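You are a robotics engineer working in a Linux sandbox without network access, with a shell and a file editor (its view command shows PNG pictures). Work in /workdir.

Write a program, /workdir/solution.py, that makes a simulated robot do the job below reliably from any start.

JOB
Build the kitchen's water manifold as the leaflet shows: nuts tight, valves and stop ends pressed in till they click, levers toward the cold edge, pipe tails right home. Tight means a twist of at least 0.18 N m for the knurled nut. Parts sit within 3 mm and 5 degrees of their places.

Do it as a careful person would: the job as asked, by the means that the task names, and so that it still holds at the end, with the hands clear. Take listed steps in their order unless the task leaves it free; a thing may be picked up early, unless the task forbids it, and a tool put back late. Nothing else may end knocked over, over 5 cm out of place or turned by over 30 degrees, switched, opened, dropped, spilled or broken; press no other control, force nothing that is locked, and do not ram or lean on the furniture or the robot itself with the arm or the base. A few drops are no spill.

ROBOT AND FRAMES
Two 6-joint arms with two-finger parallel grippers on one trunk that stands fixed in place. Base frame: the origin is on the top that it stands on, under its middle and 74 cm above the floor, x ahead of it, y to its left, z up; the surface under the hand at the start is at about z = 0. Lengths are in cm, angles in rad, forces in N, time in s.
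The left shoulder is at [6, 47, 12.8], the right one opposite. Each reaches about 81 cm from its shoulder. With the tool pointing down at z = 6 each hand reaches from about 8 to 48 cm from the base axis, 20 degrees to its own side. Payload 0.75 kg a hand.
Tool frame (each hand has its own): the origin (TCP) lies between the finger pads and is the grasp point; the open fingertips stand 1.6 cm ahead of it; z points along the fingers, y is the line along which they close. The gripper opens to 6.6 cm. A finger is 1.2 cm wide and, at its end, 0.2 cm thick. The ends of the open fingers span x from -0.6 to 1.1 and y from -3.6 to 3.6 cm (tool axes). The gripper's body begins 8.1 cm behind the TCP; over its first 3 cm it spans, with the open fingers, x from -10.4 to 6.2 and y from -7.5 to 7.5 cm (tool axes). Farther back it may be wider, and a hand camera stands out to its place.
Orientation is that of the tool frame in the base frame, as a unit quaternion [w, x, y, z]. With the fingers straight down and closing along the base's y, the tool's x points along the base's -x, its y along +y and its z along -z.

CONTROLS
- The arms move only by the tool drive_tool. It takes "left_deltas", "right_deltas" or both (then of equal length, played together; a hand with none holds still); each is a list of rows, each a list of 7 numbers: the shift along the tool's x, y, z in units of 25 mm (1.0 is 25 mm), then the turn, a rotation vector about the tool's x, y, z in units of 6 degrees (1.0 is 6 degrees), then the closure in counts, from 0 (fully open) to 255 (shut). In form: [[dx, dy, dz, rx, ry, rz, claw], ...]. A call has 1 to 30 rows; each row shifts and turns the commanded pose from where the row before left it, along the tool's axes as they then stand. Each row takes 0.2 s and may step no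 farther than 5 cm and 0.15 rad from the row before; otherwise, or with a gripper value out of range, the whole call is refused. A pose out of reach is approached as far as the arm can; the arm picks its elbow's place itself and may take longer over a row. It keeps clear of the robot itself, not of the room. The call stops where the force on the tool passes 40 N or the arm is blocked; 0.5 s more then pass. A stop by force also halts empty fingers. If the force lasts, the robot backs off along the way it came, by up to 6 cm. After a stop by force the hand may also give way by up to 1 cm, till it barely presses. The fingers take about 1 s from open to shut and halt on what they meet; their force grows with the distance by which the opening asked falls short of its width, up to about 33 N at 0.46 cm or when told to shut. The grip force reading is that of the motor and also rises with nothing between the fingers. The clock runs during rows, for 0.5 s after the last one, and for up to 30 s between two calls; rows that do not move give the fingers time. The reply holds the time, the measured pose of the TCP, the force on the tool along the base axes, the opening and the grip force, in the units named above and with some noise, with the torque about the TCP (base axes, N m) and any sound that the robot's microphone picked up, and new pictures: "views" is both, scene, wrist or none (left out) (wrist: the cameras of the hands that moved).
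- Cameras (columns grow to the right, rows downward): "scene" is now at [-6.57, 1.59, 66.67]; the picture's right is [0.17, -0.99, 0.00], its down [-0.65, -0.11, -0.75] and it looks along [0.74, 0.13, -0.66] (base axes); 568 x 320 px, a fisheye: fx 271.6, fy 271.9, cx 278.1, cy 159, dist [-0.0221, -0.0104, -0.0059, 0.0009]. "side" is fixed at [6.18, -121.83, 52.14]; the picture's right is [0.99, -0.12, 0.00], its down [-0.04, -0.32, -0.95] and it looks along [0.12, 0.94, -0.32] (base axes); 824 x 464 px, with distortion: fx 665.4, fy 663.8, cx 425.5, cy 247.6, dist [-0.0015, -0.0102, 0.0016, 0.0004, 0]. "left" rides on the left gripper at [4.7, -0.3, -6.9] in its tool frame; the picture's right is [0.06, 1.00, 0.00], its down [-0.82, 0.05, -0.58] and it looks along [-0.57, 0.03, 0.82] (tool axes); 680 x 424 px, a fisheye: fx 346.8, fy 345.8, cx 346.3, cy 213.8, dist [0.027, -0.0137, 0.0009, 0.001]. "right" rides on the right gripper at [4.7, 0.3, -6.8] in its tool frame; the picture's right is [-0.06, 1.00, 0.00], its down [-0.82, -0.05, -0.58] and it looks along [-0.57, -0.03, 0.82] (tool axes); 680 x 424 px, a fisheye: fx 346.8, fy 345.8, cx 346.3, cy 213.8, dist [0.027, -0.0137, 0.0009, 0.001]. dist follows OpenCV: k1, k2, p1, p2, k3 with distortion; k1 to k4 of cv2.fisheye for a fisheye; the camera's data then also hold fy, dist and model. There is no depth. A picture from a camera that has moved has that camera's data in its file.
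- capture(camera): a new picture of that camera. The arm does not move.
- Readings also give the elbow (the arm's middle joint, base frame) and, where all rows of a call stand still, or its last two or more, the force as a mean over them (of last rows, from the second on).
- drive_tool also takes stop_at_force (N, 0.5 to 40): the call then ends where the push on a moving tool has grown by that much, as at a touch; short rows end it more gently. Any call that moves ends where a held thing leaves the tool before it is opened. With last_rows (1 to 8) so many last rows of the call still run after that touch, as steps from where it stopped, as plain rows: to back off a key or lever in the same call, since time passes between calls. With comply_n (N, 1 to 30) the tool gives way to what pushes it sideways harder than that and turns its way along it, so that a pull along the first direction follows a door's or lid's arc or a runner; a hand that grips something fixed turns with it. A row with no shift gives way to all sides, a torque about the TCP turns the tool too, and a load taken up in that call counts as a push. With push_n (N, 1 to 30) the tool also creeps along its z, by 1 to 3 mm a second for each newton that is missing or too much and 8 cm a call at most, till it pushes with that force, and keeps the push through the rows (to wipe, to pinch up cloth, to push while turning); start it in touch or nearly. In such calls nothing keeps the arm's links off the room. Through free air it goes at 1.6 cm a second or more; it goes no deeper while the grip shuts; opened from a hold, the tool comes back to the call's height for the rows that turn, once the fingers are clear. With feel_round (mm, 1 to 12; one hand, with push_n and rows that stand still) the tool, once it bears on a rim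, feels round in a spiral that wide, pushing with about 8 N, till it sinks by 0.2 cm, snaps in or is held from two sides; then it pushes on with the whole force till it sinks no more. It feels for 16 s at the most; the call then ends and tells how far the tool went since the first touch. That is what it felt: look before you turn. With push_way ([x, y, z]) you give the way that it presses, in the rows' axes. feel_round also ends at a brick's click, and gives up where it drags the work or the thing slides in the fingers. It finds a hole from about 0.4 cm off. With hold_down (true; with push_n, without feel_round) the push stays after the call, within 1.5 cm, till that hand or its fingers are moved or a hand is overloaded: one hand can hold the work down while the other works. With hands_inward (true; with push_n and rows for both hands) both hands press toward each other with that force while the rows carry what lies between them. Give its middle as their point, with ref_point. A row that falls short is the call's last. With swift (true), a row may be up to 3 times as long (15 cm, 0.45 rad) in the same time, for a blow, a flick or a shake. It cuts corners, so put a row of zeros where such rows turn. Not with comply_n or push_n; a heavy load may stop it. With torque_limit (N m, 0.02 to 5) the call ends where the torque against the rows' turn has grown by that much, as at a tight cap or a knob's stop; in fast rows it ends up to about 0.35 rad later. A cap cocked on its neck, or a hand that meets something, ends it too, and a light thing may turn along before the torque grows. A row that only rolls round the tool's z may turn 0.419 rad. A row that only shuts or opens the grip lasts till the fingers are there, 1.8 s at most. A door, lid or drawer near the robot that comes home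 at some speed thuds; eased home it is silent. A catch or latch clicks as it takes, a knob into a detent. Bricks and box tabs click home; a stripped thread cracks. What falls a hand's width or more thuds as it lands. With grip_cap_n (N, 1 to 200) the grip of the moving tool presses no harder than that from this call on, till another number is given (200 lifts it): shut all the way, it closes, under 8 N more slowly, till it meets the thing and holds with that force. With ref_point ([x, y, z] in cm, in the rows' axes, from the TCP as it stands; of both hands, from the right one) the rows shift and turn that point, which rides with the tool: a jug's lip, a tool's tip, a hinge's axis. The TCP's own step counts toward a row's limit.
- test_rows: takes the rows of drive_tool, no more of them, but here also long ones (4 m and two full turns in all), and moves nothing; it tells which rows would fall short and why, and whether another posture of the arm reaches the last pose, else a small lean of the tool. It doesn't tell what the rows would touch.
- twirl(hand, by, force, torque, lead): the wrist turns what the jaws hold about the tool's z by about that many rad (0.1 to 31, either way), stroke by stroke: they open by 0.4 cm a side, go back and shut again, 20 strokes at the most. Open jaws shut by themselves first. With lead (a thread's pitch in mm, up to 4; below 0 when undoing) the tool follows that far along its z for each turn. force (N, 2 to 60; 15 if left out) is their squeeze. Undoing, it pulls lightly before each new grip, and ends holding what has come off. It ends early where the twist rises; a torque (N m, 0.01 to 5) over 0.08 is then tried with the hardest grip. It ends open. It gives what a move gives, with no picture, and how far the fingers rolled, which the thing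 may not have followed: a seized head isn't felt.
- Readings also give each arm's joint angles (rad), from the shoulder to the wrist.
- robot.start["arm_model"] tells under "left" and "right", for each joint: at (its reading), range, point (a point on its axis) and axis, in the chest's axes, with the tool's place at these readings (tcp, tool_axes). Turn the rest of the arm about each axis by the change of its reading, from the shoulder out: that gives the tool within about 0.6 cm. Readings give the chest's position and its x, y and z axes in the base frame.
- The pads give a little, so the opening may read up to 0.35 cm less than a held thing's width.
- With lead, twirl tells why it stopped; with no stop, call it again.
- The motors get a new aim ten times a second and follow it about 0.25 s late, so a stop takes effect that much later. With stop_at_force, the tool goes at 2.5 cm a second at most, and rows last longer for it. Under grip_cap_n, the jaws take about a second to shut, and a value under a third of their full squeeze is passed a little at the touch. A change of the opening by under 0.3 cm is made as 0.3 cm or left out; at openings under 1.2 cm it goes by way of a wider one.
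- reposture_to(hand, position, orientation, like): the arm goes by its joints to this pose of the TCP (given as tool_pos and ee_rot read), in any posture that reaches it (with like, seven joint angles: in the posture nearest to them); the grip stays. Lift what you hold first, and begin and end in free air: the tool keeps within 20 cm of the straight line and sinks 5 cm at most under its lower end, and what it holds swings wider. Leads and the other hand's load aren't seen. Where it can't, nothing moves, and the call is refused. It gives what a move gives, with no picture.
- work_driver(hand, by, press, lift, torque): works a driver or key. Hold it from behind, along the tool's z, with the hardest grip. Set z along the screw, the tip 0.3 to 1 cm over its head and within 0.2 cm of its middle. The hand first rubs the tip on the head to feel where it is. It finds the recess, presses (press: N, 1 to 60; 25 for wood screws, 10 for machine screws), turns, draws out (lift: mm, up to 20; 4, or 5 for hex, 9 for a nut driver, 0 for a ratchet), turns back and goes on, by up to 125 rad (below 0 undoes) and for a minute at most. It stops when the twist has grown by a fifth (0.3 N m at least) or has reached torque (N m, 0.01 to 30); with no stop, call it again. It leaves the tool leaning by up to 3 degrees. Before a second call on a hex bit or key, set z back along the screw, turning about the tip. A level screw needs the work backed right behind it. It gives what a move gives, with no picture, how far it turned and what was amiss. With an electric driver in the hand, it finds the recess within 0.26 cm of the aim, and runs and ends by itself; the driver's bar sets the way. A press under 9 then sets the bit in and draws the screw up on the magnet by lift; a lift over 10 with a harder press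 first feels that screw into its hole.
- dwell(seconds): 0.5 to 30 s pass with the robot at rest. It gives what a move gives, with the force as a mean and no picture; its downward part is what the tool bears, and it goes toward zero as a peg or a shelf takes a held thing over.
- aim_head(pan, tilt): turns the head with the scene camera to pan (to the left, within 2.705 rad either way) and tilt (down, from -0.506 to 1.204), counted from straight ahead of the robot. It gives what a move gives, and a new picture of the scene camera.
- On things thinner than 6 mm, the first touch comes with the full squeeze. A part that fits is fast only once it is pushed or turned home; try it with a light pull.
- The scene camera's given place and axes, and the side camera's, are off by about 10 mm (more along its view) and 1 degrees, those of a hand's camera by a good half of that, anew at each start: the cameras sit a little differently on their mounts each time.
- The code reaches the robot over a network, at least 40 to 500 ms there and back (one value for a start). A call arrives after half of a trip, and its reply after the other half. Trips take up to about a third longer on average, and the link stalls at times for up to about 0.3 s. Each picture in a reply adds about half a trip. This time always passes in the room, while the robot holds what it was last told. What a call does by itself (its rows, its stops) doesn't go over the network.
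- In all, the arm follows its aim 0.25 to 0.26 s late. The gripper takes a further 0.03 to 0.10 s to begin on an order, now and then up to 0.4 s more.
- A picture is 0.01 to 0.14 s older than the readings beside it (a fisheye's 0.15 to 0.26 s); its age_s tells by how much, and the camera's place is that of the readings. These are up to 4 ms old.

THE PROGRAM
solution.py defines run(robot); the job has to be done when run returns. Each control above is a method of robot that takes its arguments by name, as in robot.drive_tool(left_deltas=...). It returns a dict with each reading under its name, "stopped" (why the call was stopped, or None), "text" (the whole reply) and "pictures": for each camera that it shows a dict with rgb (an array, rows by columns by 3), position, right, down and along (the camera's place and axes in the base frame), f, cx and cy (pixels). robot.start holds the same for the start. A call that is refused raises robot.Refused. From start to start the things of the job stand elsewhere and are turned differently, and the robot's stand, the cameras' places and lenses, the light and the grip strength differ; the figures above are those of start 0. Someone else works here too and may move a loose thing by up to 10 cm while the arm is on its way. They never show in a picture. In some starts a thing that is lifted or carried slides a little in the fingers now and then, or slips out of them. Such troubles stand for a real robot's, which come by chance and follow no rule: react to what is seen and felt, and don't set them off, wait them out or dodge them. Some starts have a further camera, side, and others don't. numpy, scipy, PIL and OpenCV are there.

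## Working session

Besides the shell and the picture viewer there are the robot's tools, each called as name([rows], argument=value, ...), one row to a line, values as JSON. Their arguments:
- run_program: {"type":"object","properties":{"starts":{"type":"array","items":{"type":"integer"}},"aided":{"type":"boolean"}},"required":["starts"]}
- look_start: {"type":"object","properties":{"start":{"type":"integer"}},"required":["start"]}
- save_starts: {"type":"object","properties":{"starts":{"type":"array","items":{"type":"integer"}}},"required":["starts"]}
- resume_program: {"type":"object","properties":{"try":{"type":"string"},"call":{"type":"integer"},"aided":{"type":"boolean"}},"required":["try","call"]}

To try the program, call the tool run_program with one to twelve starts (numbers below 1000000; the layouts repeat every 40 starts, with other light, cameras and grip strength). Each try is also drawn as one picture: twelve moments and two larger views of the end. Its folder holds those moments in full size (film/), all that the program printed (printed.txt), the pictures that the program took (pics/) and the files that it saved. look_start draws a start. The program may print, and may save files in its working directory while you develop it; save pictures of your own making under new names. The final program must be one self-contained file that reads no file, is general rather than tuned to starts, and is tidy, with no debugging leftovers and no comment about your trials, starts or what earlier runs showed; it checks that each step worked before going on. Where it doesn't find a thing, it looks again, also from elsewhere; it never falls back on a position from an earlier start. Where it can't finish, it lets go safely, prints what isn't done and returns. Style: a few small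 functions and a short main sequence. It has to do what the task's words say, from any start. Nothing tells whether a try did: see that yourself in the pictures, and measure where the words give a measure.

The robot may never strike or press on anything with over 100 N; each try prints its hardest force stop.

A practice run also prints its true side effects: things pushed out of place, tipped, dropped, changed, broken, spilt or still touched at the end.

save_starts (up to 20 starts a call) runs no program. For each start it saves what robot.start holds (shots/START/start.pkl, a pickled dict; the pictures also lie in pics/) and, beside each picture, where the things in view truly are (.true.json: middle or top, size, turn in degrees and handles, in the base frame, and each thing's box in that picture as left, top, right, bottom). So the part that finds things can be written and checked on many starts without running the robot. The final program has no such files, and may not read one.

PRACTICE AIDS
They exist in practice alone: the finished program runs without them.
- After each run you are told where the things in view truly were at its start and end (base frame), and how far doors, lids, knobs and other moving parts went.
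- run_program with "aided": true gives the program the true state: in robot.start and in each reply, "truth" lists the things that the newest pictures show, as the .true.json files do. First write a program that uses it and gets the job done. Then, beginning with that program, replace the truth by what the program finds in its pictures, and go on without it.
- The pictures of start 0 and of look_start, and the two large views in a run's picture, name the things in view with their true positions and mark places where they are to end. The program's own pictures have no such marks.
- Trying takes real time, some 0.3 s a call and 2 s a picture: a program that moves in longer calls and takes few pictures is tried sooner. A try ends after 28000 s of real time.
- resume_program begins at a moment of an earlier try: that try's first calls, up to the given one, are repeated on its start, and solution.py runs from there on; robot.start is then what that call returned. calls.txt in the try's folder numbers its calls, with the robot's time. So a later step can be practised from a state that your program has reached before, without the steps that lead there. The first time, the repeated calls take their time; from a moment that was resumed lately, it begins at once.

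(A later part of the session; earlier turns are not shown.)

```bash
cd /workdir; cat src/a_geom.py src/b_shapes.py src/c_parts.py src/d_sight.py
```

```text
"""Builds the water manifold of the leaflet. Lengths in cm, poses as 4 x 4 matrices in the base frame."""
from collections import namedtuple
from contextlib import suppress
from functools import cache, cached_property

import cv2
import numpy as np
from numpy.linalg import inv, norm
from scipy.spatial import ConvexHull
from scipy.spatial.transform import Rotation

DEG = np.pi / 180
UP = np.array([0.0, 0.0, 1.0])


class Mishap(Exception):
    """A step did not go as planned."""


# ---------------------------------------------------------------- poses

def turn(x=0.0, y=0.0, z=0.0):
    out = np.eye(4)
    out[:3, :3] = cv2.Rodrigues(np.array([x, y, z], float))[0]
    return out


def shift(x=0.0, y=0.0, z=0.0):
    out = np.eye(4)
    out[:3, 3] = x, y, z
    return out


def step(six):
    """The pose given by a rotation vector and a shift."""
    return shift(*six[3:]) @ turn(*six[:3])


def gap(a, b):
    """The step that leads from pose a to pose b, in a's axes."""
    d = inv(a) @ b
    return np.r_[Rotation.from_matrix(d[:3, :3]).as_rotvec(), d[:3, 3]]


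def apply(pose, points):
    return np.asarray(points, float) @ pose[:3, :3].T + pose[:3, 3]


def unit(v):
    return v / (norm(v, axis=-1, keepdims=True) + 1e-12)


def heading(v):
    return np.arctan2(v[1], v[0])


def turns(every, span=360):
    return np.arange(0, span, every) * DEG


def improve(misses, x, spread, slack):
    """One robust least-squares step for x, which is expected within spread of 0; also the data's certainty."""
    now = misses(x)
    slopes = np.array([misses(x + 1e-4 * nudge) - now for nudge in np.eye(len(x))]).T / 1e-4
    weights = 1 / (4 * (slack ** 2 + now ** 2))
    certainty = slopes.T @ (slopes * weights[:, None])
    return x - np.linalg.solve(certainty + np.diag(spread ** -2.0), slopes.T @ (now * weights) + x / spread ** 2), certainty


def hand_pose(point, azimuth, lean=0.0):
    """A tool at the point with its fingers down, leaning so that they point toward the azimuth."""
    return shift(*point) @ turn(z=azimuth) @ turn(y=np.pi - lean)

# ---------------------------------------------------------------- shapes

COLOURS = {"red": (200, 45, 45), "blue": (45, 85, 170), "copper": (165, 75, 35), "brass": (190, 140, 30),
           "white": (200, 200, 200), "black": (45, 45, 45), "hole": (5, 5, 5), "wood": (200, 165, 115)}


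class Solid:
    """A convex piece of a thing. Its outline is sought in the pictures unless it is not sharp."""

    def __init__(self, corners, colour=None, sharp=True):
        self.corners, self.colour, self.sharp = np.array(corners, float), colour, sharp and colour is not None
        self.faces = np.unique(ConvexHull(self.corners).equations.round(5), axis=0)
        self.middle = self.corners.mean(0)
        self.radius = norm(self.corners - self.middle, axis=1).max()

    def distance(self, points):
        return (points @ self.faces[:, :3].T + self.faces[:, 3]).max(-1)

    def entry(self, eye, rays):
        """How far each ray runs before it meets the solid."""
        near = np.flatnonzero(norm(np.cross(rays, self.middle - eye), axis=1) < self.radius)
        slope = rays[near] @ self.faces[:, :3].T + 1e-12
        run = -(self.faces[:, :3] @ eye + self.faces[:, 3]) / slope
        enter, leave = np.where(slope < 0, run, 0).max(1), np.where(slope > 0, run, np.inf).min(1)
        out = np.full(len(rays), np.inf)
        out[near] = np.where(enter < leave, enter, np.inf)
        return out

    def outline(self, eye, spacing):
        """Points on the outline as seen from the eye, and the outward normals there."""
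        look = unit(self.middle - eye)
        offsets = self.corners - eye
        if (offsets @ look).min() < 0.1:
            return np.zeros((0, 3)), np.zeros((0, 3))
        flat = offsets @ np.linalg.svd(look[None])[2][1:].T / (offsets @ look)[:, None]
        ring = cv2.convexHull(flat.astype(np.float32), returnPoints=False).ravel()
        first, second = self.corners[ring], self.corners[np.roll(ring, -1)]
        across = np.cross(unit(first - eye), unit(second - eye))
        run = np.r_[0, np.cumsum(norm(across, axis=1))]
        side, share = np.divmod(np.interp(np.arange(spacing / 2, run[-1], spacing), run, np.arange(len(run))), 1)
        side = side.astype(int)
        normals = unit(across * -np.sign(across @ look)[:, None])
        return first[side] + share[:, None] * (second - first)[side], normals[side]


def block(xs, ys, zs, colour=None, sharp=True):
    return Solid([(x, y, z) for x in xs for y in ys for z in zs], colour, sharp)


def rod(radius, zs, colour=None, sharp=True, at=np.eye(4), sides=24):
    angles = np.arange(sides) * 2 * np.pi / sides
    return Solid(apply(at, [(radius * np.cos(a), radius * np.sin(a), z) for a in angles for z in zs]), colour, sharp)


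class Thing:
    def __init__(self, name, solids, pose):
        self.name, self.solids, self.pose = name, solids, pose
        corners = np.vstack([solid.corners for solid in solids])
        self.low, self.high = corners.min(0), corners.max(0)

    def at(self, pose):
        return Thing(self.name, self.solids, pose)

    def distance(self, points, colour=None):
        local = apply(inv(self.pose), points)
        return np.min([s.distance(local) for s in self.solids if colour in (None, s.colour)], axis=0)


def skin(solids, spacing):
    """Points all over the solids, about this far apart."""
    points = [solid.corners for solid in solids]
    for corners in points[:]:
        pairs = corners[ConvexHull(corners).simplices[:, [[0, 1], [1, 2], [2, 0]]].reshape(-1, 2)]
        points += [np.linspace(a, b, 2 + int(norm(b - a) / spacing)) for a, b in pairs]
    points = np.vstack(points)
    return points[np.unique(np.round(points / spacing), axis=0, return_index=True)[1]]


def joined(things):
    """The things as one, in the frame of the first."""
    first = things[0]
    return Thing(first.name, [Solid(apply(inv(first.pose) @ thing.pose, solid.corners), solid.colour, solid.sharp)
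                              for thing in things for solid in thing.solids], first.pose)


class Relief:
    """The height of whatever stands on the bench, cell by cell."""
    CELL, CORNER, SIZE = 0.15, np.float32([-20, -75]), (640, 1000)

    def __init__(self, things):
        self.tops = {0: np.zeros(self.SIZE[::-1], np.float32)}
        pieces = [apply(thing.pose, solid.corners) for thing in things for solid in thing.solids]
        for corners in sorted(pieces, key=lambda corners: corners[:, 2].max()):
            cv2.fillConvexPoly(self.tops[0], cv2.convexHull(self.cells(corners)), corners[:, 2].max())

    def cells(self, points):
        return np.clip((points[..., :2] - self.CORNER) / self.CELL, 0, np.float32(self.SIZE) - 1).astype(np.int32)

    def headroom(self, points, margin=0):
        """How high each point is above the highest thing within the margin."""
        if margin not in self.tops:
            size = 2 * round(margin / self.CELL) + 1
            self.tops[margin] = cv2.dilate(self.tops[0], cv2.getStructuringElement(cv2.MORPH_ELLIPSE, (size, size)))
        cells = self.cells(points)
        return points[..., 2] - self.tops[margin][cells[..., 1], cells[..., 0]]

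    def crowding(self, tools, points):
        """A price for each tool pose, which grows as the tool's points come near to things."""
        prices, points = np.zeros(len(tools)), np.float32(points)
        for chunk in np.array_split(np.arange(len(tools)), 1 + len(tools) // 500):
            placed = points @ np.float32(tools[chunk, :3, :3].swapaxes(1, 2)) + np.float32(tools[chunk, None, :3, 3])
            placed[..., 2] += 0.15 + 0.15 * np.minimum(points[:, 2], 0)
            for margin, price in (0.9, 0.15), (0.6, 0.4), (0.3, 1.2), (0.15, 3), (0, np.inf):
                near = self.headroom(placed, margin).min(1) < 0
                chunk, placed = chunk[near], placed[near]
                prices[chunk] = price
        return prices


# ---------------------------------------------------------------- the parts, each in its own frame

def fingers(opening):
    solids = []
    for side in (1, -1):
        tip = [(0.93, -0.03, 1.6), (-0.1, -0.03, 1.6), (0.93, 0.15, 1.5), (-0.1, 0.15, 1.5)]
        waist = [(1.44, 1.6, -1.4), (-1.25, 0.31, -1.4), (1.3, 0.0, -1.4), (-1.0, 1.6, -1.4)]
        root = [(2.5, 4.2, -6.2), (-3.1, 0.85, -6.2), (2.0, 0.6, -6.2), (-2.5, 4.2, -6.2)]
        for corners, sharp in ((tip + waist, True), (waist + root, False)):
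            solids.append(Solid([(x, side * (opening / 2 + y), z) for x, y, z in corners], "black", sharp))
    return solids


HAND_BODY = [block((-3.5, 3.5), (-7.5, 7.5), (-11, -8.1)), block((3, 6.2), (-2, 2), (-11, -5.5)),
             block((-10.4, -3.5), (-3, 3), (-14, -10.3)), rod(4.5, (-24, -11), sides=8)]


@cache
def hand_points(opening):
    return np.vstack([skin(fingers(opening)[::2], 0.6), skin(fingers(opening)[1::2], 1.2), skin(HAND_BODY, 2.5)])


PORTS, ROW, STUD, FLOOR = (-7.2, -2.4, 2.4, 7.2), 4.0, 10.8, 1.4


def plate():
    solids = [block((-13.5, 13.5), (-8.5, 8.5), (0, 0.8), "white", False)]
    for side, colour in ((1, "red"), (-1, "blue")):
        solids += [block((-8.5, 8.5), side * np.array(ys), (0.8, 0.82), colour) for ys in ((2.6, 5.4), (6.7, 8.1))]
        solids.append(rod(0.3, (0.8, 5.4), "white", False, shift(x=side * STUD), 8))
        for xs in (9.6, 12.1), (-12.1, -9.6):
            solids += [block(xs, side * (ROW + np.array(ys)), (0.8, top), "black", False)
                       for ys, top in (((-2, -1.35), 2.8), ((-1.35, 1.35), FLOOR), ((1.35, 2), 2.8))]
        solids += [block(xs, side * (ROW + np.array([-2, 2])), (0.8, top), "black", False)
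                   for xs, top in (((-12.5, -12.1), 1.7), ((12.1, 12.5), 2.8))]
    return solids


def manifold(colour):
    section = [(a * y, 1.3 + b * z) for a in (1, -1) for b in (1, -1) for y, z in ((1.3, 0.87), (0.87, 1.3))]
    along = shift(z=1.3) @ turn(y=np.pi / 2) @ turn(z=np.pi / 6)
    solids = [Solid([(x, y, z) for x in (-12, 12) for y, z in section], "brass"),
              rod(0.75, (-13.2, -12), "brass", False, along, 8), rod(1.3, (-15.25, -13.2), colour, True, along, 6)]
    for x in PORTS:
        solids += [rod(1.19, (3.85, 4.3), colour, True, shift(x)), rod(1.05, (2.6, 3.85), "brass", False, shift(x), 12)]
    return solids


def clamp():
    solids = [block((-5.8, 5.8), (-1, 1), (1.38, 1.4), "white"), block((-5.8, 5.8), (-1, 1), (0.92, 1.38)),
              block((-5.4, 5.4), (-1, 1), (0.9, 0.92), "white"), rod(0.35, (1.4, 1.41), "hole"), rod(0.35, (0.89, 0.9), "hole")]
    for xs in (-5.8, -5.4), (5.4, 5.8):
        solids += [block(xs, (-1, 1), (0.02, 0.92)), block(xs, (-1, 1), (0, 0.02), "white")]
    return solids


def nut():
    return [rod(1.22, (0.5, 1.6), "black"), rod(0.7, (0, 0.5), "black"), rod(0.31, (1.6, 1.61), "hole"),
            rod(0.31, (-0.01, 0), "hole")]


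def valve(colour):
    return [rod(0.75, (0, 1.5), "white"), rod(1.27, (1.5, 5.4), colour), rod(1.32, (5.4, 5.85), "white"),
            rod(1.27, (5.85, 6), colour), block((-0.35, 0.35), (-2.35, -1.8), (2.15, 4.75), "white"),
            block((-0.35, 0.35), (-1.8, -1.2), (2.5, 3.3), "white", False), rod(0.79, (6, 6.01), "hole")]


def stop_end():
    return [rod(1.19, (1.5, 3), "black"), rod(0.75, (0, 1.5), "black")]


def pipe():
    return [rod(0.755, (0, 7), "copper"), rod(0.65, (7, 7.01), "hole"), rod(0.65, (-0.01, 0), "hole")]


HOLES, RACK_TOP = [(6.4 * i, 5.4 * k) for i in range(-1, 2) for k in range(-2, 3)], 2.5


def rack():
    return ([block((-9.6, 9.6), (-13.5, 13.5), (0, RACK_TOP))]
            + [rod(0.85, (RACK_TOP, RACK_TOP + 0.02), "hole", True, shift(*hole), 16) for hole in HOLES])


# ---------------------------------------------------------------- sight

def picture_pose(picture):
    u, _, v = np.linalg.svd(np.array([picture["right"], picture["down"], picture["along"]]).T)
    return shift(*picture["position"]) @ turn(*Rotation.from_matrix(u @ v).as_rotvec())


def contrast(inner, outer):
    """Weights of red, green and blue that tell one colour from another beside it, whatever the shade."""
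    a, b = unit(np.array(COLOURS[inner], float)), unit(np.array(COLOURS[outer or "wood"], float))
    if inner == outer:
        return np.zeros(3)
    if inner in ("black", "hole"):
        return -b / 2
    if outer in ("black", "hole"):
        return a / 2
    return unit(a - (a @ b) * b)


class View:
    """A hand camera's picture, with the readings that belong to it."""

    def __init__(self, arm):
        self.arm, self.joints, self.reading, self.opening = arm, arm.joints, arm.reading, arm.opening
        self.picture = arm.reply["pictures"][arm.side]
        self.rgb = self.picture["rgb"].astype(np.float32)
        self.told, self.likenesses = picture_pose(self.picture), {}
        self.place()

    def place(self):
        correction = self.arm.correction(self.joints)
        self.pose, self.tool = correction @ self.told @ self.arm.mount, correction @ self.reading
        self.fingers = Thing("fingers", fingers(self.opening), self.tool)
        self.clear = self.shows(np.indices(self.rgb.shape[:2])[::-1].transpose(1, 2, 0)).astype(np.float32)
        for solid in self.fingers.solids:
            rim = self.pixels(apply(self.tool, solid.outline(apply(inv(self.tool), self.pose[:3, 3]), 0.02)[0]))
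            if len(rim):
                cv2.fillPoly(self.clear, [rim.astype(np.int32)], 0)

    def pixels(self, points):
        p, local = self.picture, (points - self.pose[:3, 3]) @ self.pose[:3, :3]
        radius = norm(local[..., :2], axis=-1, keepdims=True) + 1e-9
        angle = np.arctan2(radius, local[..., 2:])
        bent = angle * np.polyval([*p["dist"][::-1], 1], np.minimum(angle, 1.4) ** 2)
        return local[..., :2] * bent / radius * (p["f"], p["fy"]) + (p["cx"], p["cy"])

    def shows(self, pixels):
        size = np.array(self.rgb.shape[1::-1])
        return ((pixels > 4) & (pixels < size - 5)).all(-1) & (norm(pixels - size / 2, axis=-1) < 0.53 * size[0])

    def sample(self, pixels, image=None):
        return cv2.remap(self.rgb if image is None else image, pixels.astype(np.float32), None, cv2.INTER_LINEAR,
                         borderMode=cv2.BORDER_REPLICATE)

    def cast(self, points, things):
        """For the rays toward these points: the solids that they meet first, and how far away."""
        solids, runs = [None], [np.full(len(points), 1e3)]
        for thing in things:
            eye = apply(inv(thing.pose), self.pose[:3, 3])
            rays = unit(points - self.pose[:3, 3]) @ thing.pose[:3, :3]
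            solids += thing.solids
            runs += [solid.entry(eye, rays) for solid in thing.solids]
        return np.array(solids)[np.argmin(runs, 0)], np.min(runs, 0)


class Edges:
    """The visible outline of a thing in one view, and where the picture has it."""

    def __init__(self, view, thing, others):
        self.view = view
        eye, focal = apply(inv(thing.pose), view.pose[:3, 3]), view.picture["f"]
        sharp = [solid for solid in thing.solids if solid.sharp]
        outlines = [solid.outline(eye, 4 / focal) for solid in sharp]
        owners = np.repeat(sharp, [len(points) for points, _ in outlines])
        points, normals = (np.vstack(column) for column in zip(*outlines))
        depth = norm(points - eye, axis=1)
        aside = normals * depth[:, None] / focal
        scene = [thing, *others] + [view.fingers] * (thing.name != "fingers")
        inner, _ = view.cast(apply(thing.pose, points - 1.5 * aside), scene)
        outer, run = view.cast(apply(thing.pose, points + 2 * aside), scene)
        weights = np.array([contrast(a.colour, b and b.colour) for a, b in zip(owners, outer)]).reshape(-1, 3)
        keep = (inner == owners) & (run > depth - 0.6) & weights.any(1)
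        keep &= view.shows(view.pixels(apply(thing.pose, points)))
        self.points, self.aside, self.weights, self.owners = points[keep], aside[keep], weights[keep], owners[keep]
        self.scale = focal / np.median(depth) if len(depth) else 1

    def seek(self, pose, reach):
        """Looks for the strongest edge within reach (cm) of each point."""
        self.targets = self.view.pixels(apply(pose, self.points))
        self.normals = unit(self.view.pixels(apply(pose, self.points + self.aside)) - self.targets)
        self.width = max(2.0, reach * self.scale)
        self.found = np.zeros(len(self.points), bool)
        if not len(self.points):
            return
        steps = np.arange(-self.width - 2, self.width + 2.01, 0.5)
        lines = self.targets[:, None] + steps[:, None] * self.normals[:, None]
        along = self.normals[:, None, ::-1] * (1, -1)
        profile = np.einsum("nlc,nc->nl", sum(self.view.sample(lines + k * along) for k in (-1, 0, 1)), self.weights)
        slope = cv2.GaussianBlur(np.gradient(profile, axis=1) / -1.5, (9, 1), 1.4)[:, 3:-3]
        peaks = (slope[:, 1:-1] >= slope[:, :-2]) & (slope[:, 1:-1] >= slope[:, 2:])
        best = np.argmax(slope[:, 1:-1] * peaks * (1 - 0.4 * abs(steps[4:-4]) / self.width), 1)
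        before, peak, after = (slope[np.arange(len(best)), best + k] for k in range(3))
        offset = steps[4 + best] + np.clip(0.25 * (before - after) / (before - 2 * peak + after - 1e-9), -0.5, 0.5)
        self.targets = self.targets + offset[:, None] * self.normals
        self.found = (peak > 2) & (peak >= before) & (peak >= after)

    def misses(self, pose):
        return ((self.view.pixels(apply(pose, self.points)) - self.targets) * self.normals).sum(1)[self.found]


def fit(thing, views, others, give, reach=0.7, frame=None):
    """A copy of the thing, moved till its outline lies on the pictures' edges; give tells how freely it may turn
    about and shift along the frame's axes, or its own. Its support is the share of the outline that was found."""
    def misses(six):
        return np.concatenate([edge.misses(frame @ step(six) @ local) for edge in edges])

    frame = thing.pose if frame is None else frame
    fitted, local, six = thing.at(thing.pose), inv(frame) @ thing.pose, np.zeros(6)
    for share in (1, 0.7, 0.4, 0.2, 0.1, 0.1):
        edges = [Edges(view, fitted, others) for view in views]
        for edge in edges:
            edge.seek(fitted.pose, share * reach)
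        slack = np.concatenate([np.full(edge.found.sum(), max(0.6, edge.width / 4)) for edge in edges])
        for _ in range(4):
            six, fitted.certainty = improve(misses, six, np.array(give), slack)
        fitted.pose = frame @ step(six) @ local
    fitted.seen = sum(len(edge.points) for edge in edges)
    fitted.support = (abs(misses(six)) < 2 * slack).sum() / (fitted.seen + 5)
    return fitted


def best_fit(thing, view, others, give, frame, motions, enough):
    """Like fit, but where the support is not enough, the thing is also sought after each of the frame's motions."""
    def attempt(motion):
        return fit(thing.at(frame @ motion @ inv(frame) @ thing.pose), [view], others, give, frame=frame)

    near = attempt(np.eye(4))
    far = max(map(attempt, motions), key=lambda seen: seen.support) if near.support < enough else near
    return far if far.support > near.support + 0.08 and far.seen > near.seen / 2 else near


def likeness(view, colour):
    """A picture that is 1 where the view has this colour, and 0 where it has not."""
    if colour not in view.likenesses:
        red, green, blue = np.log(cv2.GaussianBlur(view.rgb, (0, 0), 0.7) + 15).transpose(2, 0, 1)
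        warm, cool = red - green, blue - green
        around = cv2.medianBlur(np.uint8(np.clip(128 + 200 * (cool - warm), 0, 255)), 61) / 200 - 0.64
        bright = cv2.medianBlur(np.uint8(40 * red), 61) / 40
        tests = {"red": [warm - 0.5, 2 * (cool + 0.35)], "blue": [cool - warm - 0.6],
                 "copper": [warm - 0.42, -0.25 - cool], "brass": [-0.7 - cool, 0.6 - warm],
                 "white": [1.5 * (cool - warm - around - 0.1), 0.35 - abs(cool - warm), green - bright + 0.5],
                 "black": [bright - 0.45 - red, 0.4 - abs(cool - warm)],
                 "hole": [np.maximum(bright - 0.35 - green, warm - 0.42)]}[colour]
        view.likenesses[colour] = np.clip(0.5 + np.min(tests, 0) / 0.25, 0, 1).astype(np.float32)
    return view.likenesses[colour]


def filling(views, colour, points):
    """How well each point of a grid has the colour in the views that show it, steep views counting most."""
    total, seen = 0, 0.01
    for view in views:
        pixels = view.pixels(points)
        weight = view.sample(pixels, view.clear) * unit(points - view.pose[:3, 3])[..., 2] ** 6
        total, seen = total + weight * view.sample(pixels, likeness(view, colour)), seen + weight
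    return (total / seen).astype(np.float32)


def search(thing, marks, views, area, yaws, count):
    """Likely poses of a thing that may be shifted within the area and turned by any of the yaws.
    Each mark is a colour and a height at which the thing is cut and compared with the views."""
    cell = 0.25
    half = int((max(norm(apply(thing.pose, s.corners)[:, :2], axis=1).max() for s in thing.solids) + 1) / cell)
    own = np.stack(np.meshgrid(*[np.arange(-half, half + 1) * cell] * 2), -1)
    floor = np.stack(np.meshgrid(*(np.arange(low - half * cell, high + half * cell, cell) for low, high in area)), -1)
    scores = 0
    for colour, height in marks:
        inside = (thing.distance(np.insert(own, 2, height, -1), colour) < 0).astype(np.float32)
        rim = cv2.dilate(inside, cv2.getStructuringElement(cv2.MORPH_ELLIPSE, (9, 9))) - inside
        pattern, filled = inside / inside.sum() - rim / rim.sum(), filling(views, colour, np.insert(floor, 2, height, -1))
        turned = (cv2.warpAffine(pattern, cv2.getRotationMatrix2D((half, half), -yaw / DEG, 1), pattern.shape) for yaw in yaws)
        scores = scores + np.array([cv2.matchTemplate(filled, one, cv2.TM_CCORR) for one in turned]) / len(marks)
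    best, found = scores.max(0), []
    while len(found) < count and best.max() > 0.15:
        row, column = np.unravel_index(best.argmax(), best.shape)
        yaw = yaws[scores[:, row, column].argmax()]
        found.append((best.max(), shift(*floor[row + half, column + half]) @ turn(z=yaw) @ thing.pose))
        cv2.circle(best, (int(column), int(row)), 7, 0, -1)
    return found
```

```bash
cd /workdir; cat src/e_arm.py src/f_calib.py src/g_kinds.py
```

```text
# ---------------------------------------------------------------- arms

UPPER, FORE, HAND, CRANK = np.hypot(5.95, 30), 30.0, 19.975, np.arctan2(5.95, 30)
JOINT_LOW = np.array([-2.9, -1.2, 0.45, -2.2, 0.3, -2.98])
JOINT_HIGH = np.array([2.9, 1.18, 2.8, 2.2, 2.14, 2.98])
DRAG = np.array([0.17, 0.96, 0.47, 0.14, 0.19, 0.26]) * DEG
HOOK = np.array([0.9, 1.0, 1.2, 1.1, 1.1, 1.1]) * DEG
STIFFNESS = np.array([100, 290, 370, 50, 60, 12]) * 100.0
SHOULDER = np.array([0, 1, 0, 0, 0, 0])
ROW_UNITS = np.array([6 * DEG] * 3 + [2.5] * 3)
FULL_OPENING, CAMERA = 6.6, np.array([4.7, 0, -6.8])


def lower_limits(load):
    """The joints' lower limits. With a manifold the elbow has to stay well bent, or its friction reads as a blow."""
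    return JOINT_LOW + (0, 0, 0.4 * bool(load and "manifold" in load.name), 0, 0, 0)


class Arm:
    """One arm. Its readings are corrected by joint offsets and a camera mount that calibrate() finds,
    and its commands lead each joint by the friction that it drags and the load that bends it."""

    def __init__(self, robot, side):
        self.robot, self.side, self.sign = robot, side, 1 if side == "left" else -1
        self.shoulder, self.home = np.array([6.0, 47.0 * self.sign, 12.8]), hand_pose((34, 52 * self.sign, 27), 0)
        self.offsets, self.mount = np.zeros(6), np.eye(4)
        self.claw, self.held, self.hold, self.width, self.clicked = 0, None, None, 0.0, False
        self.take(robot.start)
        self.restart()

    def take(self, reply):
        w, x, y, z = reply[self.side + "_ee_rot"]
        self.reading = shift(*reply[self.side + "_tool_pos"]) @ turn(*Rotation.from_quat([x, y, z, w]).as_rotvec())
        self.joints = np.delete(reply[self.side + "_joint angles"], 2)
        self.opening, self.reply = reply[self.side + "_opening"], reply
        self.twist = -self.reading[:3, 2] @ reply[self.side + "_wrist_torque"]
        self.force = np.array(reply[self.side + "_force"])
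        self.clicked |= any(line.startswith("heard") and "snap" in line for line in reply["text"].splitlines())
        if self.held:
            self.held.pose = self.pose @ inv(self.hold)

    def restart(self):
        self.command, self.aim, self.known = self.reading, self.joints, False
        self.lead, self.trim, self.press = np.zeros(6), np.zeros(6), 0.0

    def align(self):
        """Tells the robot the command afresh, as it drifts over many rows and is lost at a stop."""
        if not self.known:
            self.command, self.known = self.reading, True
        x, y, z, w = Rotation.from_matrix(self.command[:3, :3]).as_quat()
        with suppress(self.robot.Refused):
            self.take(self.robot.reposture_to(hand=self.side, position=self.command[:3, 3].tolist(),
                                              orientation=[w, x, y, z], like=np.insert(self.joints, 2, 0).tolist()))

    def forward(self, q):
        s = -self.sign
        return (shift(*self.shoulder) @ turn(z=s * q[0]) @ turn(y=q[1]) @ shift(5.95, 0, 30) @ turn(y=q[2])
                @ shift(z=FORE) @ turn(z=s * q[3]) @ turn(y=q[4]) @ turn(z=s * q[5]) @ shift(z=HAND))

    def pose_at(self, q):
        return self.forward(q + self.offsets)

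    def joints_for(self, poses):
        x, y, z = np.moveaxis(poses[..., :3, 3] - HAND * poses[..., :3, 2] - self.shoulder, -1, 0)
        swing, s = np.arctan2(y, x), -self.sign
        bend = np.arccos(np.clip((x * x + y * y + z * z - UPPER ** 2 - FORE ** 2) / (2 * UPPER * FORE), -1, 1))
        rise = np.arctan2(np.hypot(x, y), z) - np.arctan2(FORE * np.sin(bend), UPPER + FORE * np.cos(bend))
        east, north, up = np.moveaxis(poses[..., :3, :3], (-2, -1), (0, 1))
        out, across = east * np.cos(swing) + north * np.sin(swing), north * np.cos(swing) - east * np.sin(swing)
        cos, sin = np.cos(rise + bend), np.sin(rise + bend)
        under, along = out * cos - up * sin, out * sin + up * cos
        return np.stack([s * swing, rise - CRANK, bend + CRANK, s * np.arctan2(across[2], under[2]),
                         np.arccos(np.clip(along[2], -1, 1)), s * np.arctan2(along[1], -along[0])], -1) - self.offsets

    def room(self, poses, load=None):
        """How far (rad) the joints stay inside their working range at these poses; below 0 is out of reach."""
        q = self.joints_for(poses)
        return np.minimum(q - lower_limits(load), JOINT_HIGH - q).min(-1)

    def within_reach(self, pose):
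        """The pose, drawn toward the shoulder if the arm is too short for it."""
        inward = unit((self.shoulder - pose[:3, 3]) * (1, 1, 0))
        while self.joints_for(pose)[2] < lower_limits(self.held)[2] and inward @ (self.shoulder - pose[:3, 3]) > 20:
            pose = shift(*inward / 4) @ pose
        return pose

    def sag(self, q):
        """How far the arm's weight, less the force with which it is to press down, bends each joint."""
        def energy(q):
            tool = self.pose_at(q)
            return 480 * np.cos(q[1] + CRANK) + (10.6 - self.press) * tool[2, 3] - 8.1 * HAND * tool[2, 2]
        return (energy(q) - np.array([energy(q + nudge) for nudge in 1e-4 * np.eye(6)])) / 1e-4 / STIFFNESS

    def correction(self, q):
        return self.pose_at(q) @ inv(self.forward(q))

    @property
    def pose(self):
        return self.correction(self.joints) @ self.reading

    def at_home(self):
        return norm(self.pose[:3, 3] - self.home[:3, 3]) < 5

    def path(self, goals, pace=3.0):
        """Joint angles, a row each, along straight lines through the goals where the joints allow it."""
        rows = [self.aim]
        for goal in goals:
            a, b, start = rows[-1], self.joints_for(goal), self.pose_at(rows[-1])
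            count = int(np.ceil(max(norm(goal[:3, 3] - start[:3, 3]) / pace, abs(b - a).sum() / 0.25,
                                    norm(gap(start, goal)[:3]) / 0.1, abs(b - a)[5] / 0.1, 1)))
            shares = np.linspace(0, 1, count + 1)[1:, None]
            swung = a + shares * (b - a)
            straight = np.array([self.pose_at(q) for q in swung])
            straight[:, :3, 3] = start[:3, 3] + shares * (goal[:3, 3] - start[:3, 3])
            rows += list(self.joints_for(straight) if self.room(straight).min() > -0.05 else swung)
        return rows[1:]

    def drive(self, rows, views="none", **options):
        """Plays the rows; returns why the arm stopped short, or None."""
        self.take(self.robot.drive_tool(**{self.side + "_deltas": [[*map(float, row), self.claw] for row in rows]},
                                        views=views, **options))
        if self.reply["stopped"]:
            note("  STOP", self.reply["stopped"], self.pose[:3, 3])
            self.restart()
        if self.held and self.opening < self.width - 0.6:
            name, self.held = self.held.name, None
            raise Mishap(f"the {name} slipped out of the fingers")
        return self.reply["stopped"]

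    def follow(self, path, rest=0, views="none", **options):
        """Goes along the joint angles. Returns whether the torque limit, if one is given, ended the move."""
        if not self.known:
            self.align()
        rows = []
        for q in [*path, *[path[-1]] * rest]:
            self.lead, self.aim = np.clip(self.lead + (q - self.aim) / (0.15 * DEG), -1, 1), q
            first, six = self.command, gap(self.command, self.forward(q + DRAG * self.lead + self.trim - self.sag(q)))
            count = int(np.ceil(max(norm(six[:3]) / 0.145, norm(six[3:]) / 4.8, 1)))
            for share in np.linspace(0, 1, count + 1)[1:]:
                rows.append(np.roll(gap(self.command, first @ step(share * six)) / ROW_UNITS, 3))
                self.command = first @ step(share * six)
        for first in range(0, len(rows), 30):
            if stop := self.drive(rows[first:first + 30], views if first + 30 >= len(rows) else "none", **options):
                if "torque grew" not in stop:
                    raise Mishap(f"the {self.side} arm {stop}")
                return True
        return False

    def move(self, *goals, pace=3.0, **options):
        self.follow(self.path([self.within_reach(goal) for goal in goals], pace), **options)

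    def settle(self, goal, way, tolerance, point=(0, 0, 0)):
        """Brings a point of the tool exactly to its place, with each joint ready to go on along the way."""
        q = self.joints_for(goal)
        away = q - self.joints_for(shift(*way) @ goal)
        self.follow(self.path([goal], 1.2))
        for _ in range(4):
            miss = apply(self.pose, point) - apply(goal, point)
            note("  settle", miss, (q - self.joints) / DEG, self.trim / DEG)
            if norm(np.cross(miss, way)) < tolerance and norm(miss) < 0.3:
                break
            hook = HOOK * np.where(abs(away) > 0.2 * DEG, np.sign(away), np.where(self.lead > 0, -1, 1))
            self.trim = self.trim + (q - self.joints) * (self.lead * hook < -0.5 * HOOK)
            self.follow(self.path([self.pose_at(q + hook)], 1.5) + [q + share * hook for share in np.linspace(1, 0, 8)])

    def wound(self, q):
        """How far the hand is rolled in the sense that tightens."""
        return -self.sign * q[5]

    def wind(self, angle, about=(0, 0, 0), **options):
        """Rolls the hand to this angle, keeping a point of the tool where it is."""
        end, centre = np.r_[self.aim[:5], -self.sign * angle], apply(self.pose_at(self.aim), about)
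        poses = map(self.pose_at, np.linspace(self.aim, end, 2 + int(norm(end - self.aim) / 0.13))[1:])
        return self.follow([self.joints_for(shift(*centre - apply(pose, about)) @ pose) for pose in poses], **options)

    def nudge(self, angle):
        """Turns the command a little about the hand's axis."""
        self.command = self.command @ turn(z=angle)
        self.drive([(0, 0, 0, 0, 0, angle / ROW_UNITS[0])])

    def bear(self, force):
        """Presses straight down with this force, and no other, from where the hand stands.
        Only the shoulder is led past its friction, so the other joints hold still."""
        self.aim = np.where(SHOULDER, self.joints, self.aim) if self.press and force else self.joints
        self.lead, self.press = np.sign(force) * SHOULDER, force
        self.follow([self.aim], rest=1)

    def grip(self, opening, force=200):
        self.claw = int(round(255 * np.clip(1 - opening / FULL_OPENING, 0, 1)))
        self.drive(np.zeros((2, 6)), grip_cap_n=force)


# ---------------------------------------------------------------- calibration

WORKPLACE = np.array([28.0, 4.0, 0.0])
PLATE_MARKS = [("red", 0.81), ("blue", 0.81)]
MOUNT_SPREAD = np.array([0.5 * DEG] * 3 + [0.5, 0.5, 1.0])
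OFFSET_SPREAD = np.array([1.2, 0.4, 0.4, 3, 3, 3]) * DEG


def sight_fingers(view):
    starts = [view.fingers.at(view.tool @ shift(x, 0, z)) for x in (-0.7, 0.7) for z in (-1.6, 0, 1.6)]
    return max((fit(start, [view], [], [0.02] * 3 + [1] * 3, 1.0) for start in starts), key=lambda f: f.support)


def sight_plate(view, guess, doubt, yaws):
    area = [(middle - doubt, middle + doubt) for middle in guess.pose[:2, 3]]
    poses = search(guess.at(np.eye(4)), PLATE_MARKS, [view], area, yaws, 3)
    fits = [fit(guess.at(pose), [view], [], [0.1] * 3 + [2] * 3, 0.9) for _, pose in poses]
    return max((f for f in fits if f.support > 0.7 and f.seen > 100), key=lambda f: f.support * f.seen, default=None)


def adjust(arms, plate, sightings):
    """Finds the joint offsets, the camera mounts and the plate's pose that explain the sightings best."""
    def settle(x):
        plate.pose = flat @ shift(*x[:2]) @ turn(z=x[2])
        for arm, own in zip(arms, x[3:].reshape(-1, 12)):
            arm.offsets, arm.mount = own[:6], step(own[6:])

    def misses(x):
        settle(x)
        return np.concatenate([
            root @ gap(view.told @ view.arm.mount @ seen,
                       view.reading if name == "fingers" else inv(view.arm.correction(view.joints)) @ plate.pose)
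            for view, name, seen, root in sightings])

    flat = shift(*plate.pose[:2, 3]) @ turn(z=heading(plate.pose[:, 0]))
    spread = np.concatenate([[10, 10, 0.5]] + [OFFSET_SPREAD, MOUNT_SPREAD] * len(arms))
    x = np.zeros(len(spread))
    for _ in range(8):
        x, _ = improve(lambda x: misses(x) / 6, x, spread, 0.4)
    return misses(x)


def sighting(view, thing):
    floor = np.diag([0.1 * DEG] * 3 + [0.02] * 3) ** 2
    doubt = inv(thing.certainty + 1e-3 * np.eye(6)) + floor
    return view, thing.name, inv(view.pose) @ thing.pose, np.linalg.cholesky(inv(doubt)).T


def facing(target, azimuth, lean, distance, roll=0.0):
    """A tool pose whose camera has the target this far away, in the clear part of its picture."""
    pose = hand_pose((0, 0, 0), azimuth, lean) @ turn(x=roll)
    return shift(*(target - apply(pose, CAMERA + distance * np.array([-0.33, 0, 0.94])))) @ pose


TOUR = [(0, .45, 0), (-.7, .1, .3), (-1.5, -.1, -.3), (-1.6, .4, .2), (-.6, -.4, 0), (0, .1, -.35), (.7, -.3, .3),
        (1.6, .1, -.3), (1.5, -.4, .2), (.7, .5, 0), (.2, .6, .3), (-.4, .6, -.3)]


def calibrate(arms):
    """Each hand looks at its own fingers, and at the plate from many sides. Returns the plate."""
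    board, sightings, known = Thing("plate", plate(), shift(*WORKPLACE)), [], False
    for arm in arms:
        arm.move(arm.home)
    for arm in arms:
        views = []
        for swing, lean, roll in TOUR * 2:
            middle = board.pose[:3, 3]
            goal = arm.within_reach(facing(middle, heading(middle - arm.shoulder) + swing, lean, 27, roll))
            if len(views) == len(TOUR) or arm.room(goal) < 0 or (goal @ shift(z=-HAND))[0, 3] < 14:
                continue
            arm.move(goal, rest=2, views="wrist")
            view = View(arm)
            if len(views) < 2:
                sightings.append(sighting(view, sight_fingers(view)))
                adjust(arms, board, sightings)
                view.place()
            yaws = heading(board.pose[:, 0]) + np.arange(-8, 9, 4) * DEG if known else np.arange(0, 360, 5) * DEG
            seen = sight_plate(view, board, 7 if known else 20, yaws)
            if seen:
                board.pose, known = seen.pose, True
                views.append(view)
                sightings.append(sighting(view, seen))
                misses = adjust(arms, board, sightings)
                note("cal", arm.side, round(seen.support, 2), seen.seen, np.median(abs(misses)), abs(misses).max())
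        arm.move(arm.home)
    return board


# ---------------------------------------------------------------- kinds of parts

HOLD = np.dtype([("pose", float, (4, 4)), ("width", float), ("price", float)])
SPARE, PAD = 1.0, (0.3, 0, 0.9)
ROUND, ENDS = turns(15), turns(180)
FROM_ABOVE = np.array([0, 8, -8, 16, -16, 24, -24, 32, -32, 42, -42]) * DEG
FROM_ASIDE = np.array([90, -90, 75, -75, 105, -105]) * DEG
FROM_BELOW = [np.pi]
PEG_FEET = {"red valve": 1.2, "blue valve": 1.2, "stop end": 1.2, "pipe": 0.8}


def lying(radius, length, roll=0):
    return shift(z=radius) @ turn(y=np.pi / 2) @ turn(z=roll) @ shift(z=-length / 2)


def overturned(height):
    return shift(z=height) @ turn(x=np.pi)


def pinches(point, width, azimuths, leans, pad=PAD, price=0):
    """Holds that bring a place on the pads to a point of the part: the tool's pose in the part's frame, the width
    and a price. Leaning back costs extra, as the part then hides its seat from the camera."""
    return [(hand_pose(point, azimuth, lean) @ inv(shift(*pad)), width, price + 0.6 * (-1 < lean < -0.2))
            for azimuth in azimuths for lean in leans]


class Kind:
    """A part's shape and number, the turns that leave it the same, the ways to hold it, and the ways it may rest:
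    each of these is a pose with marks and yaws for search()."""

    def __init__(self, name, solids, count, symmetry, pinches, rests):
        self.name, self.solids, self.count, self.pinches, self.rests = name, solids, count, pinches, rests
        self.symmetry = np.array([turn(z=angle) for angle in symmetry])
        self.points = skin(solids, 0.8)

    @cached_property
    def holds(self):
        shape = Thing(self.name, self.solids, np.eye(4))
        return np.array([(pose, width, price) for pose, width, price in self.pinches
                         if all(shape.distance(apply(pose, hand_points(width + spare))).min() > 0.08
                                for spare in (0.4, SPARE))], HOLD)


def manifold_kind(name, colour):
    return Kind(name, manifold(colour), 1, [0],
                [hold for x in (0, -1.5, 1.5, -3, 3) for hold in pinches((x, 0, 1), 2.6, ENDS, FROM_ABOVE, price=abs(x) / 3)],
                [(shift(z=0.6), [(colour, 4.7), (colour, 2.3), ("brass", 2)], turns(3))])


def valve_kind(colour):
    over_lever = [end + angle * DEG for end in ENDS for angle in (-24, -12, 0, 12, 24)]
    return Kind(colour + " valve", valve(colour), 3, [0],
                pinches((0, 0, 4.4), 2.6, ROUND, FROM_ABOVE) + pinches((0, 0, 2.8), 2.6, ROUND, FROM_ASIDE)
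                + pinches((0, -0.5, 3), 3.6, over_lever, FROM_ASIDE, (0.3, 0, 0.6))
                + pinches((0, 0, 0.3), 1.5, ROUND, [*FROM_ASIDE[:2], *FROM_BELOW]),
                [(shift(z=1.2), [(colour, 7.1), ("white", 5.8)], turns(15))]
                + [(lying(1.3, 6, roll * DEG), [(colour, 1.3), ("white", 0.7)], turns(10)) for roll in (20, 160)])


KINDS = {kind.name: kind for kind in (
    manifold_kind("hot manifold", "red"), manifold_kind("cold manifold", "blue"), valve_kind("red"), valve_kind("blue"),
    Kind("clamp", clamp(), 2, ENDS,
         [hold for x in (0, -1.5, 1.5, -4, 4) for hold in pinches((x, 0, 1.15), 2.0, ENDS, FROM_ABOVE, price=abs(x) / 4)]
         + [hold for x in (-3, 3) for hold in pinches((x, 0, 1.15), 2.0, ENDS, FROM_BELOW, (0.4, 0, 1.4))],
         [(shift(z=0.4), [("white", 1.79)], turns(5, 180)), (overturned(1.8), [("white", 0.89)], turns(5, 180))]),
    Kind("nut", nut(), 2, ROUND,
         pinches((0, 0, 1.05), 2.4, ROUND, [0, *FROM_ASIDE[:2], *FROM_BELOW], (0.2, 0, 0.95)),
         [(shift(z=0.4), [("black", 1.5)], [0]), (overturned(2), [("black", 1)], [0])]),
    Kind("stop end", stop_end(), 2, ROUND,
         pinches((0, 0, 2.35), 2.4, ROUND, [*FROM_ABOVE, *FROM_ASIDE[:2]])
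         + pinches((0, 0, 0.4), 1.5, ROUND, [*FROM_ASIDE[:2], *FROM_BELOW]),
         [(shift(z=1.2), [("black", 4.1)], [0]), (lying(1.2, 4), [("black", 1.2)], turns(20)),
          (overturned(3), [("black", 1.4)], [0])]),
    Kind("pipe", pipe(), 6, ROUND,
         [hold for z in (4.3, 5.2) for hold in pinches((0, 0, z), 1.5, ROUND, FROM_ABOVE[FROM_ABOVE > -0.2], price=z / 3 - 1.4)]
         + pinches((0, 0, 2.5), 1.5, ROUND, FROM_ASIDE, (0.3, 0, 1.05)),
         [(shift(z=0.8), [("copper", 7.7), ("copper", 5), ("copper", 3)], [0]),
          (lying(0.75, 7), [("copper", 0.75)], turns(10, 180))]))}
```

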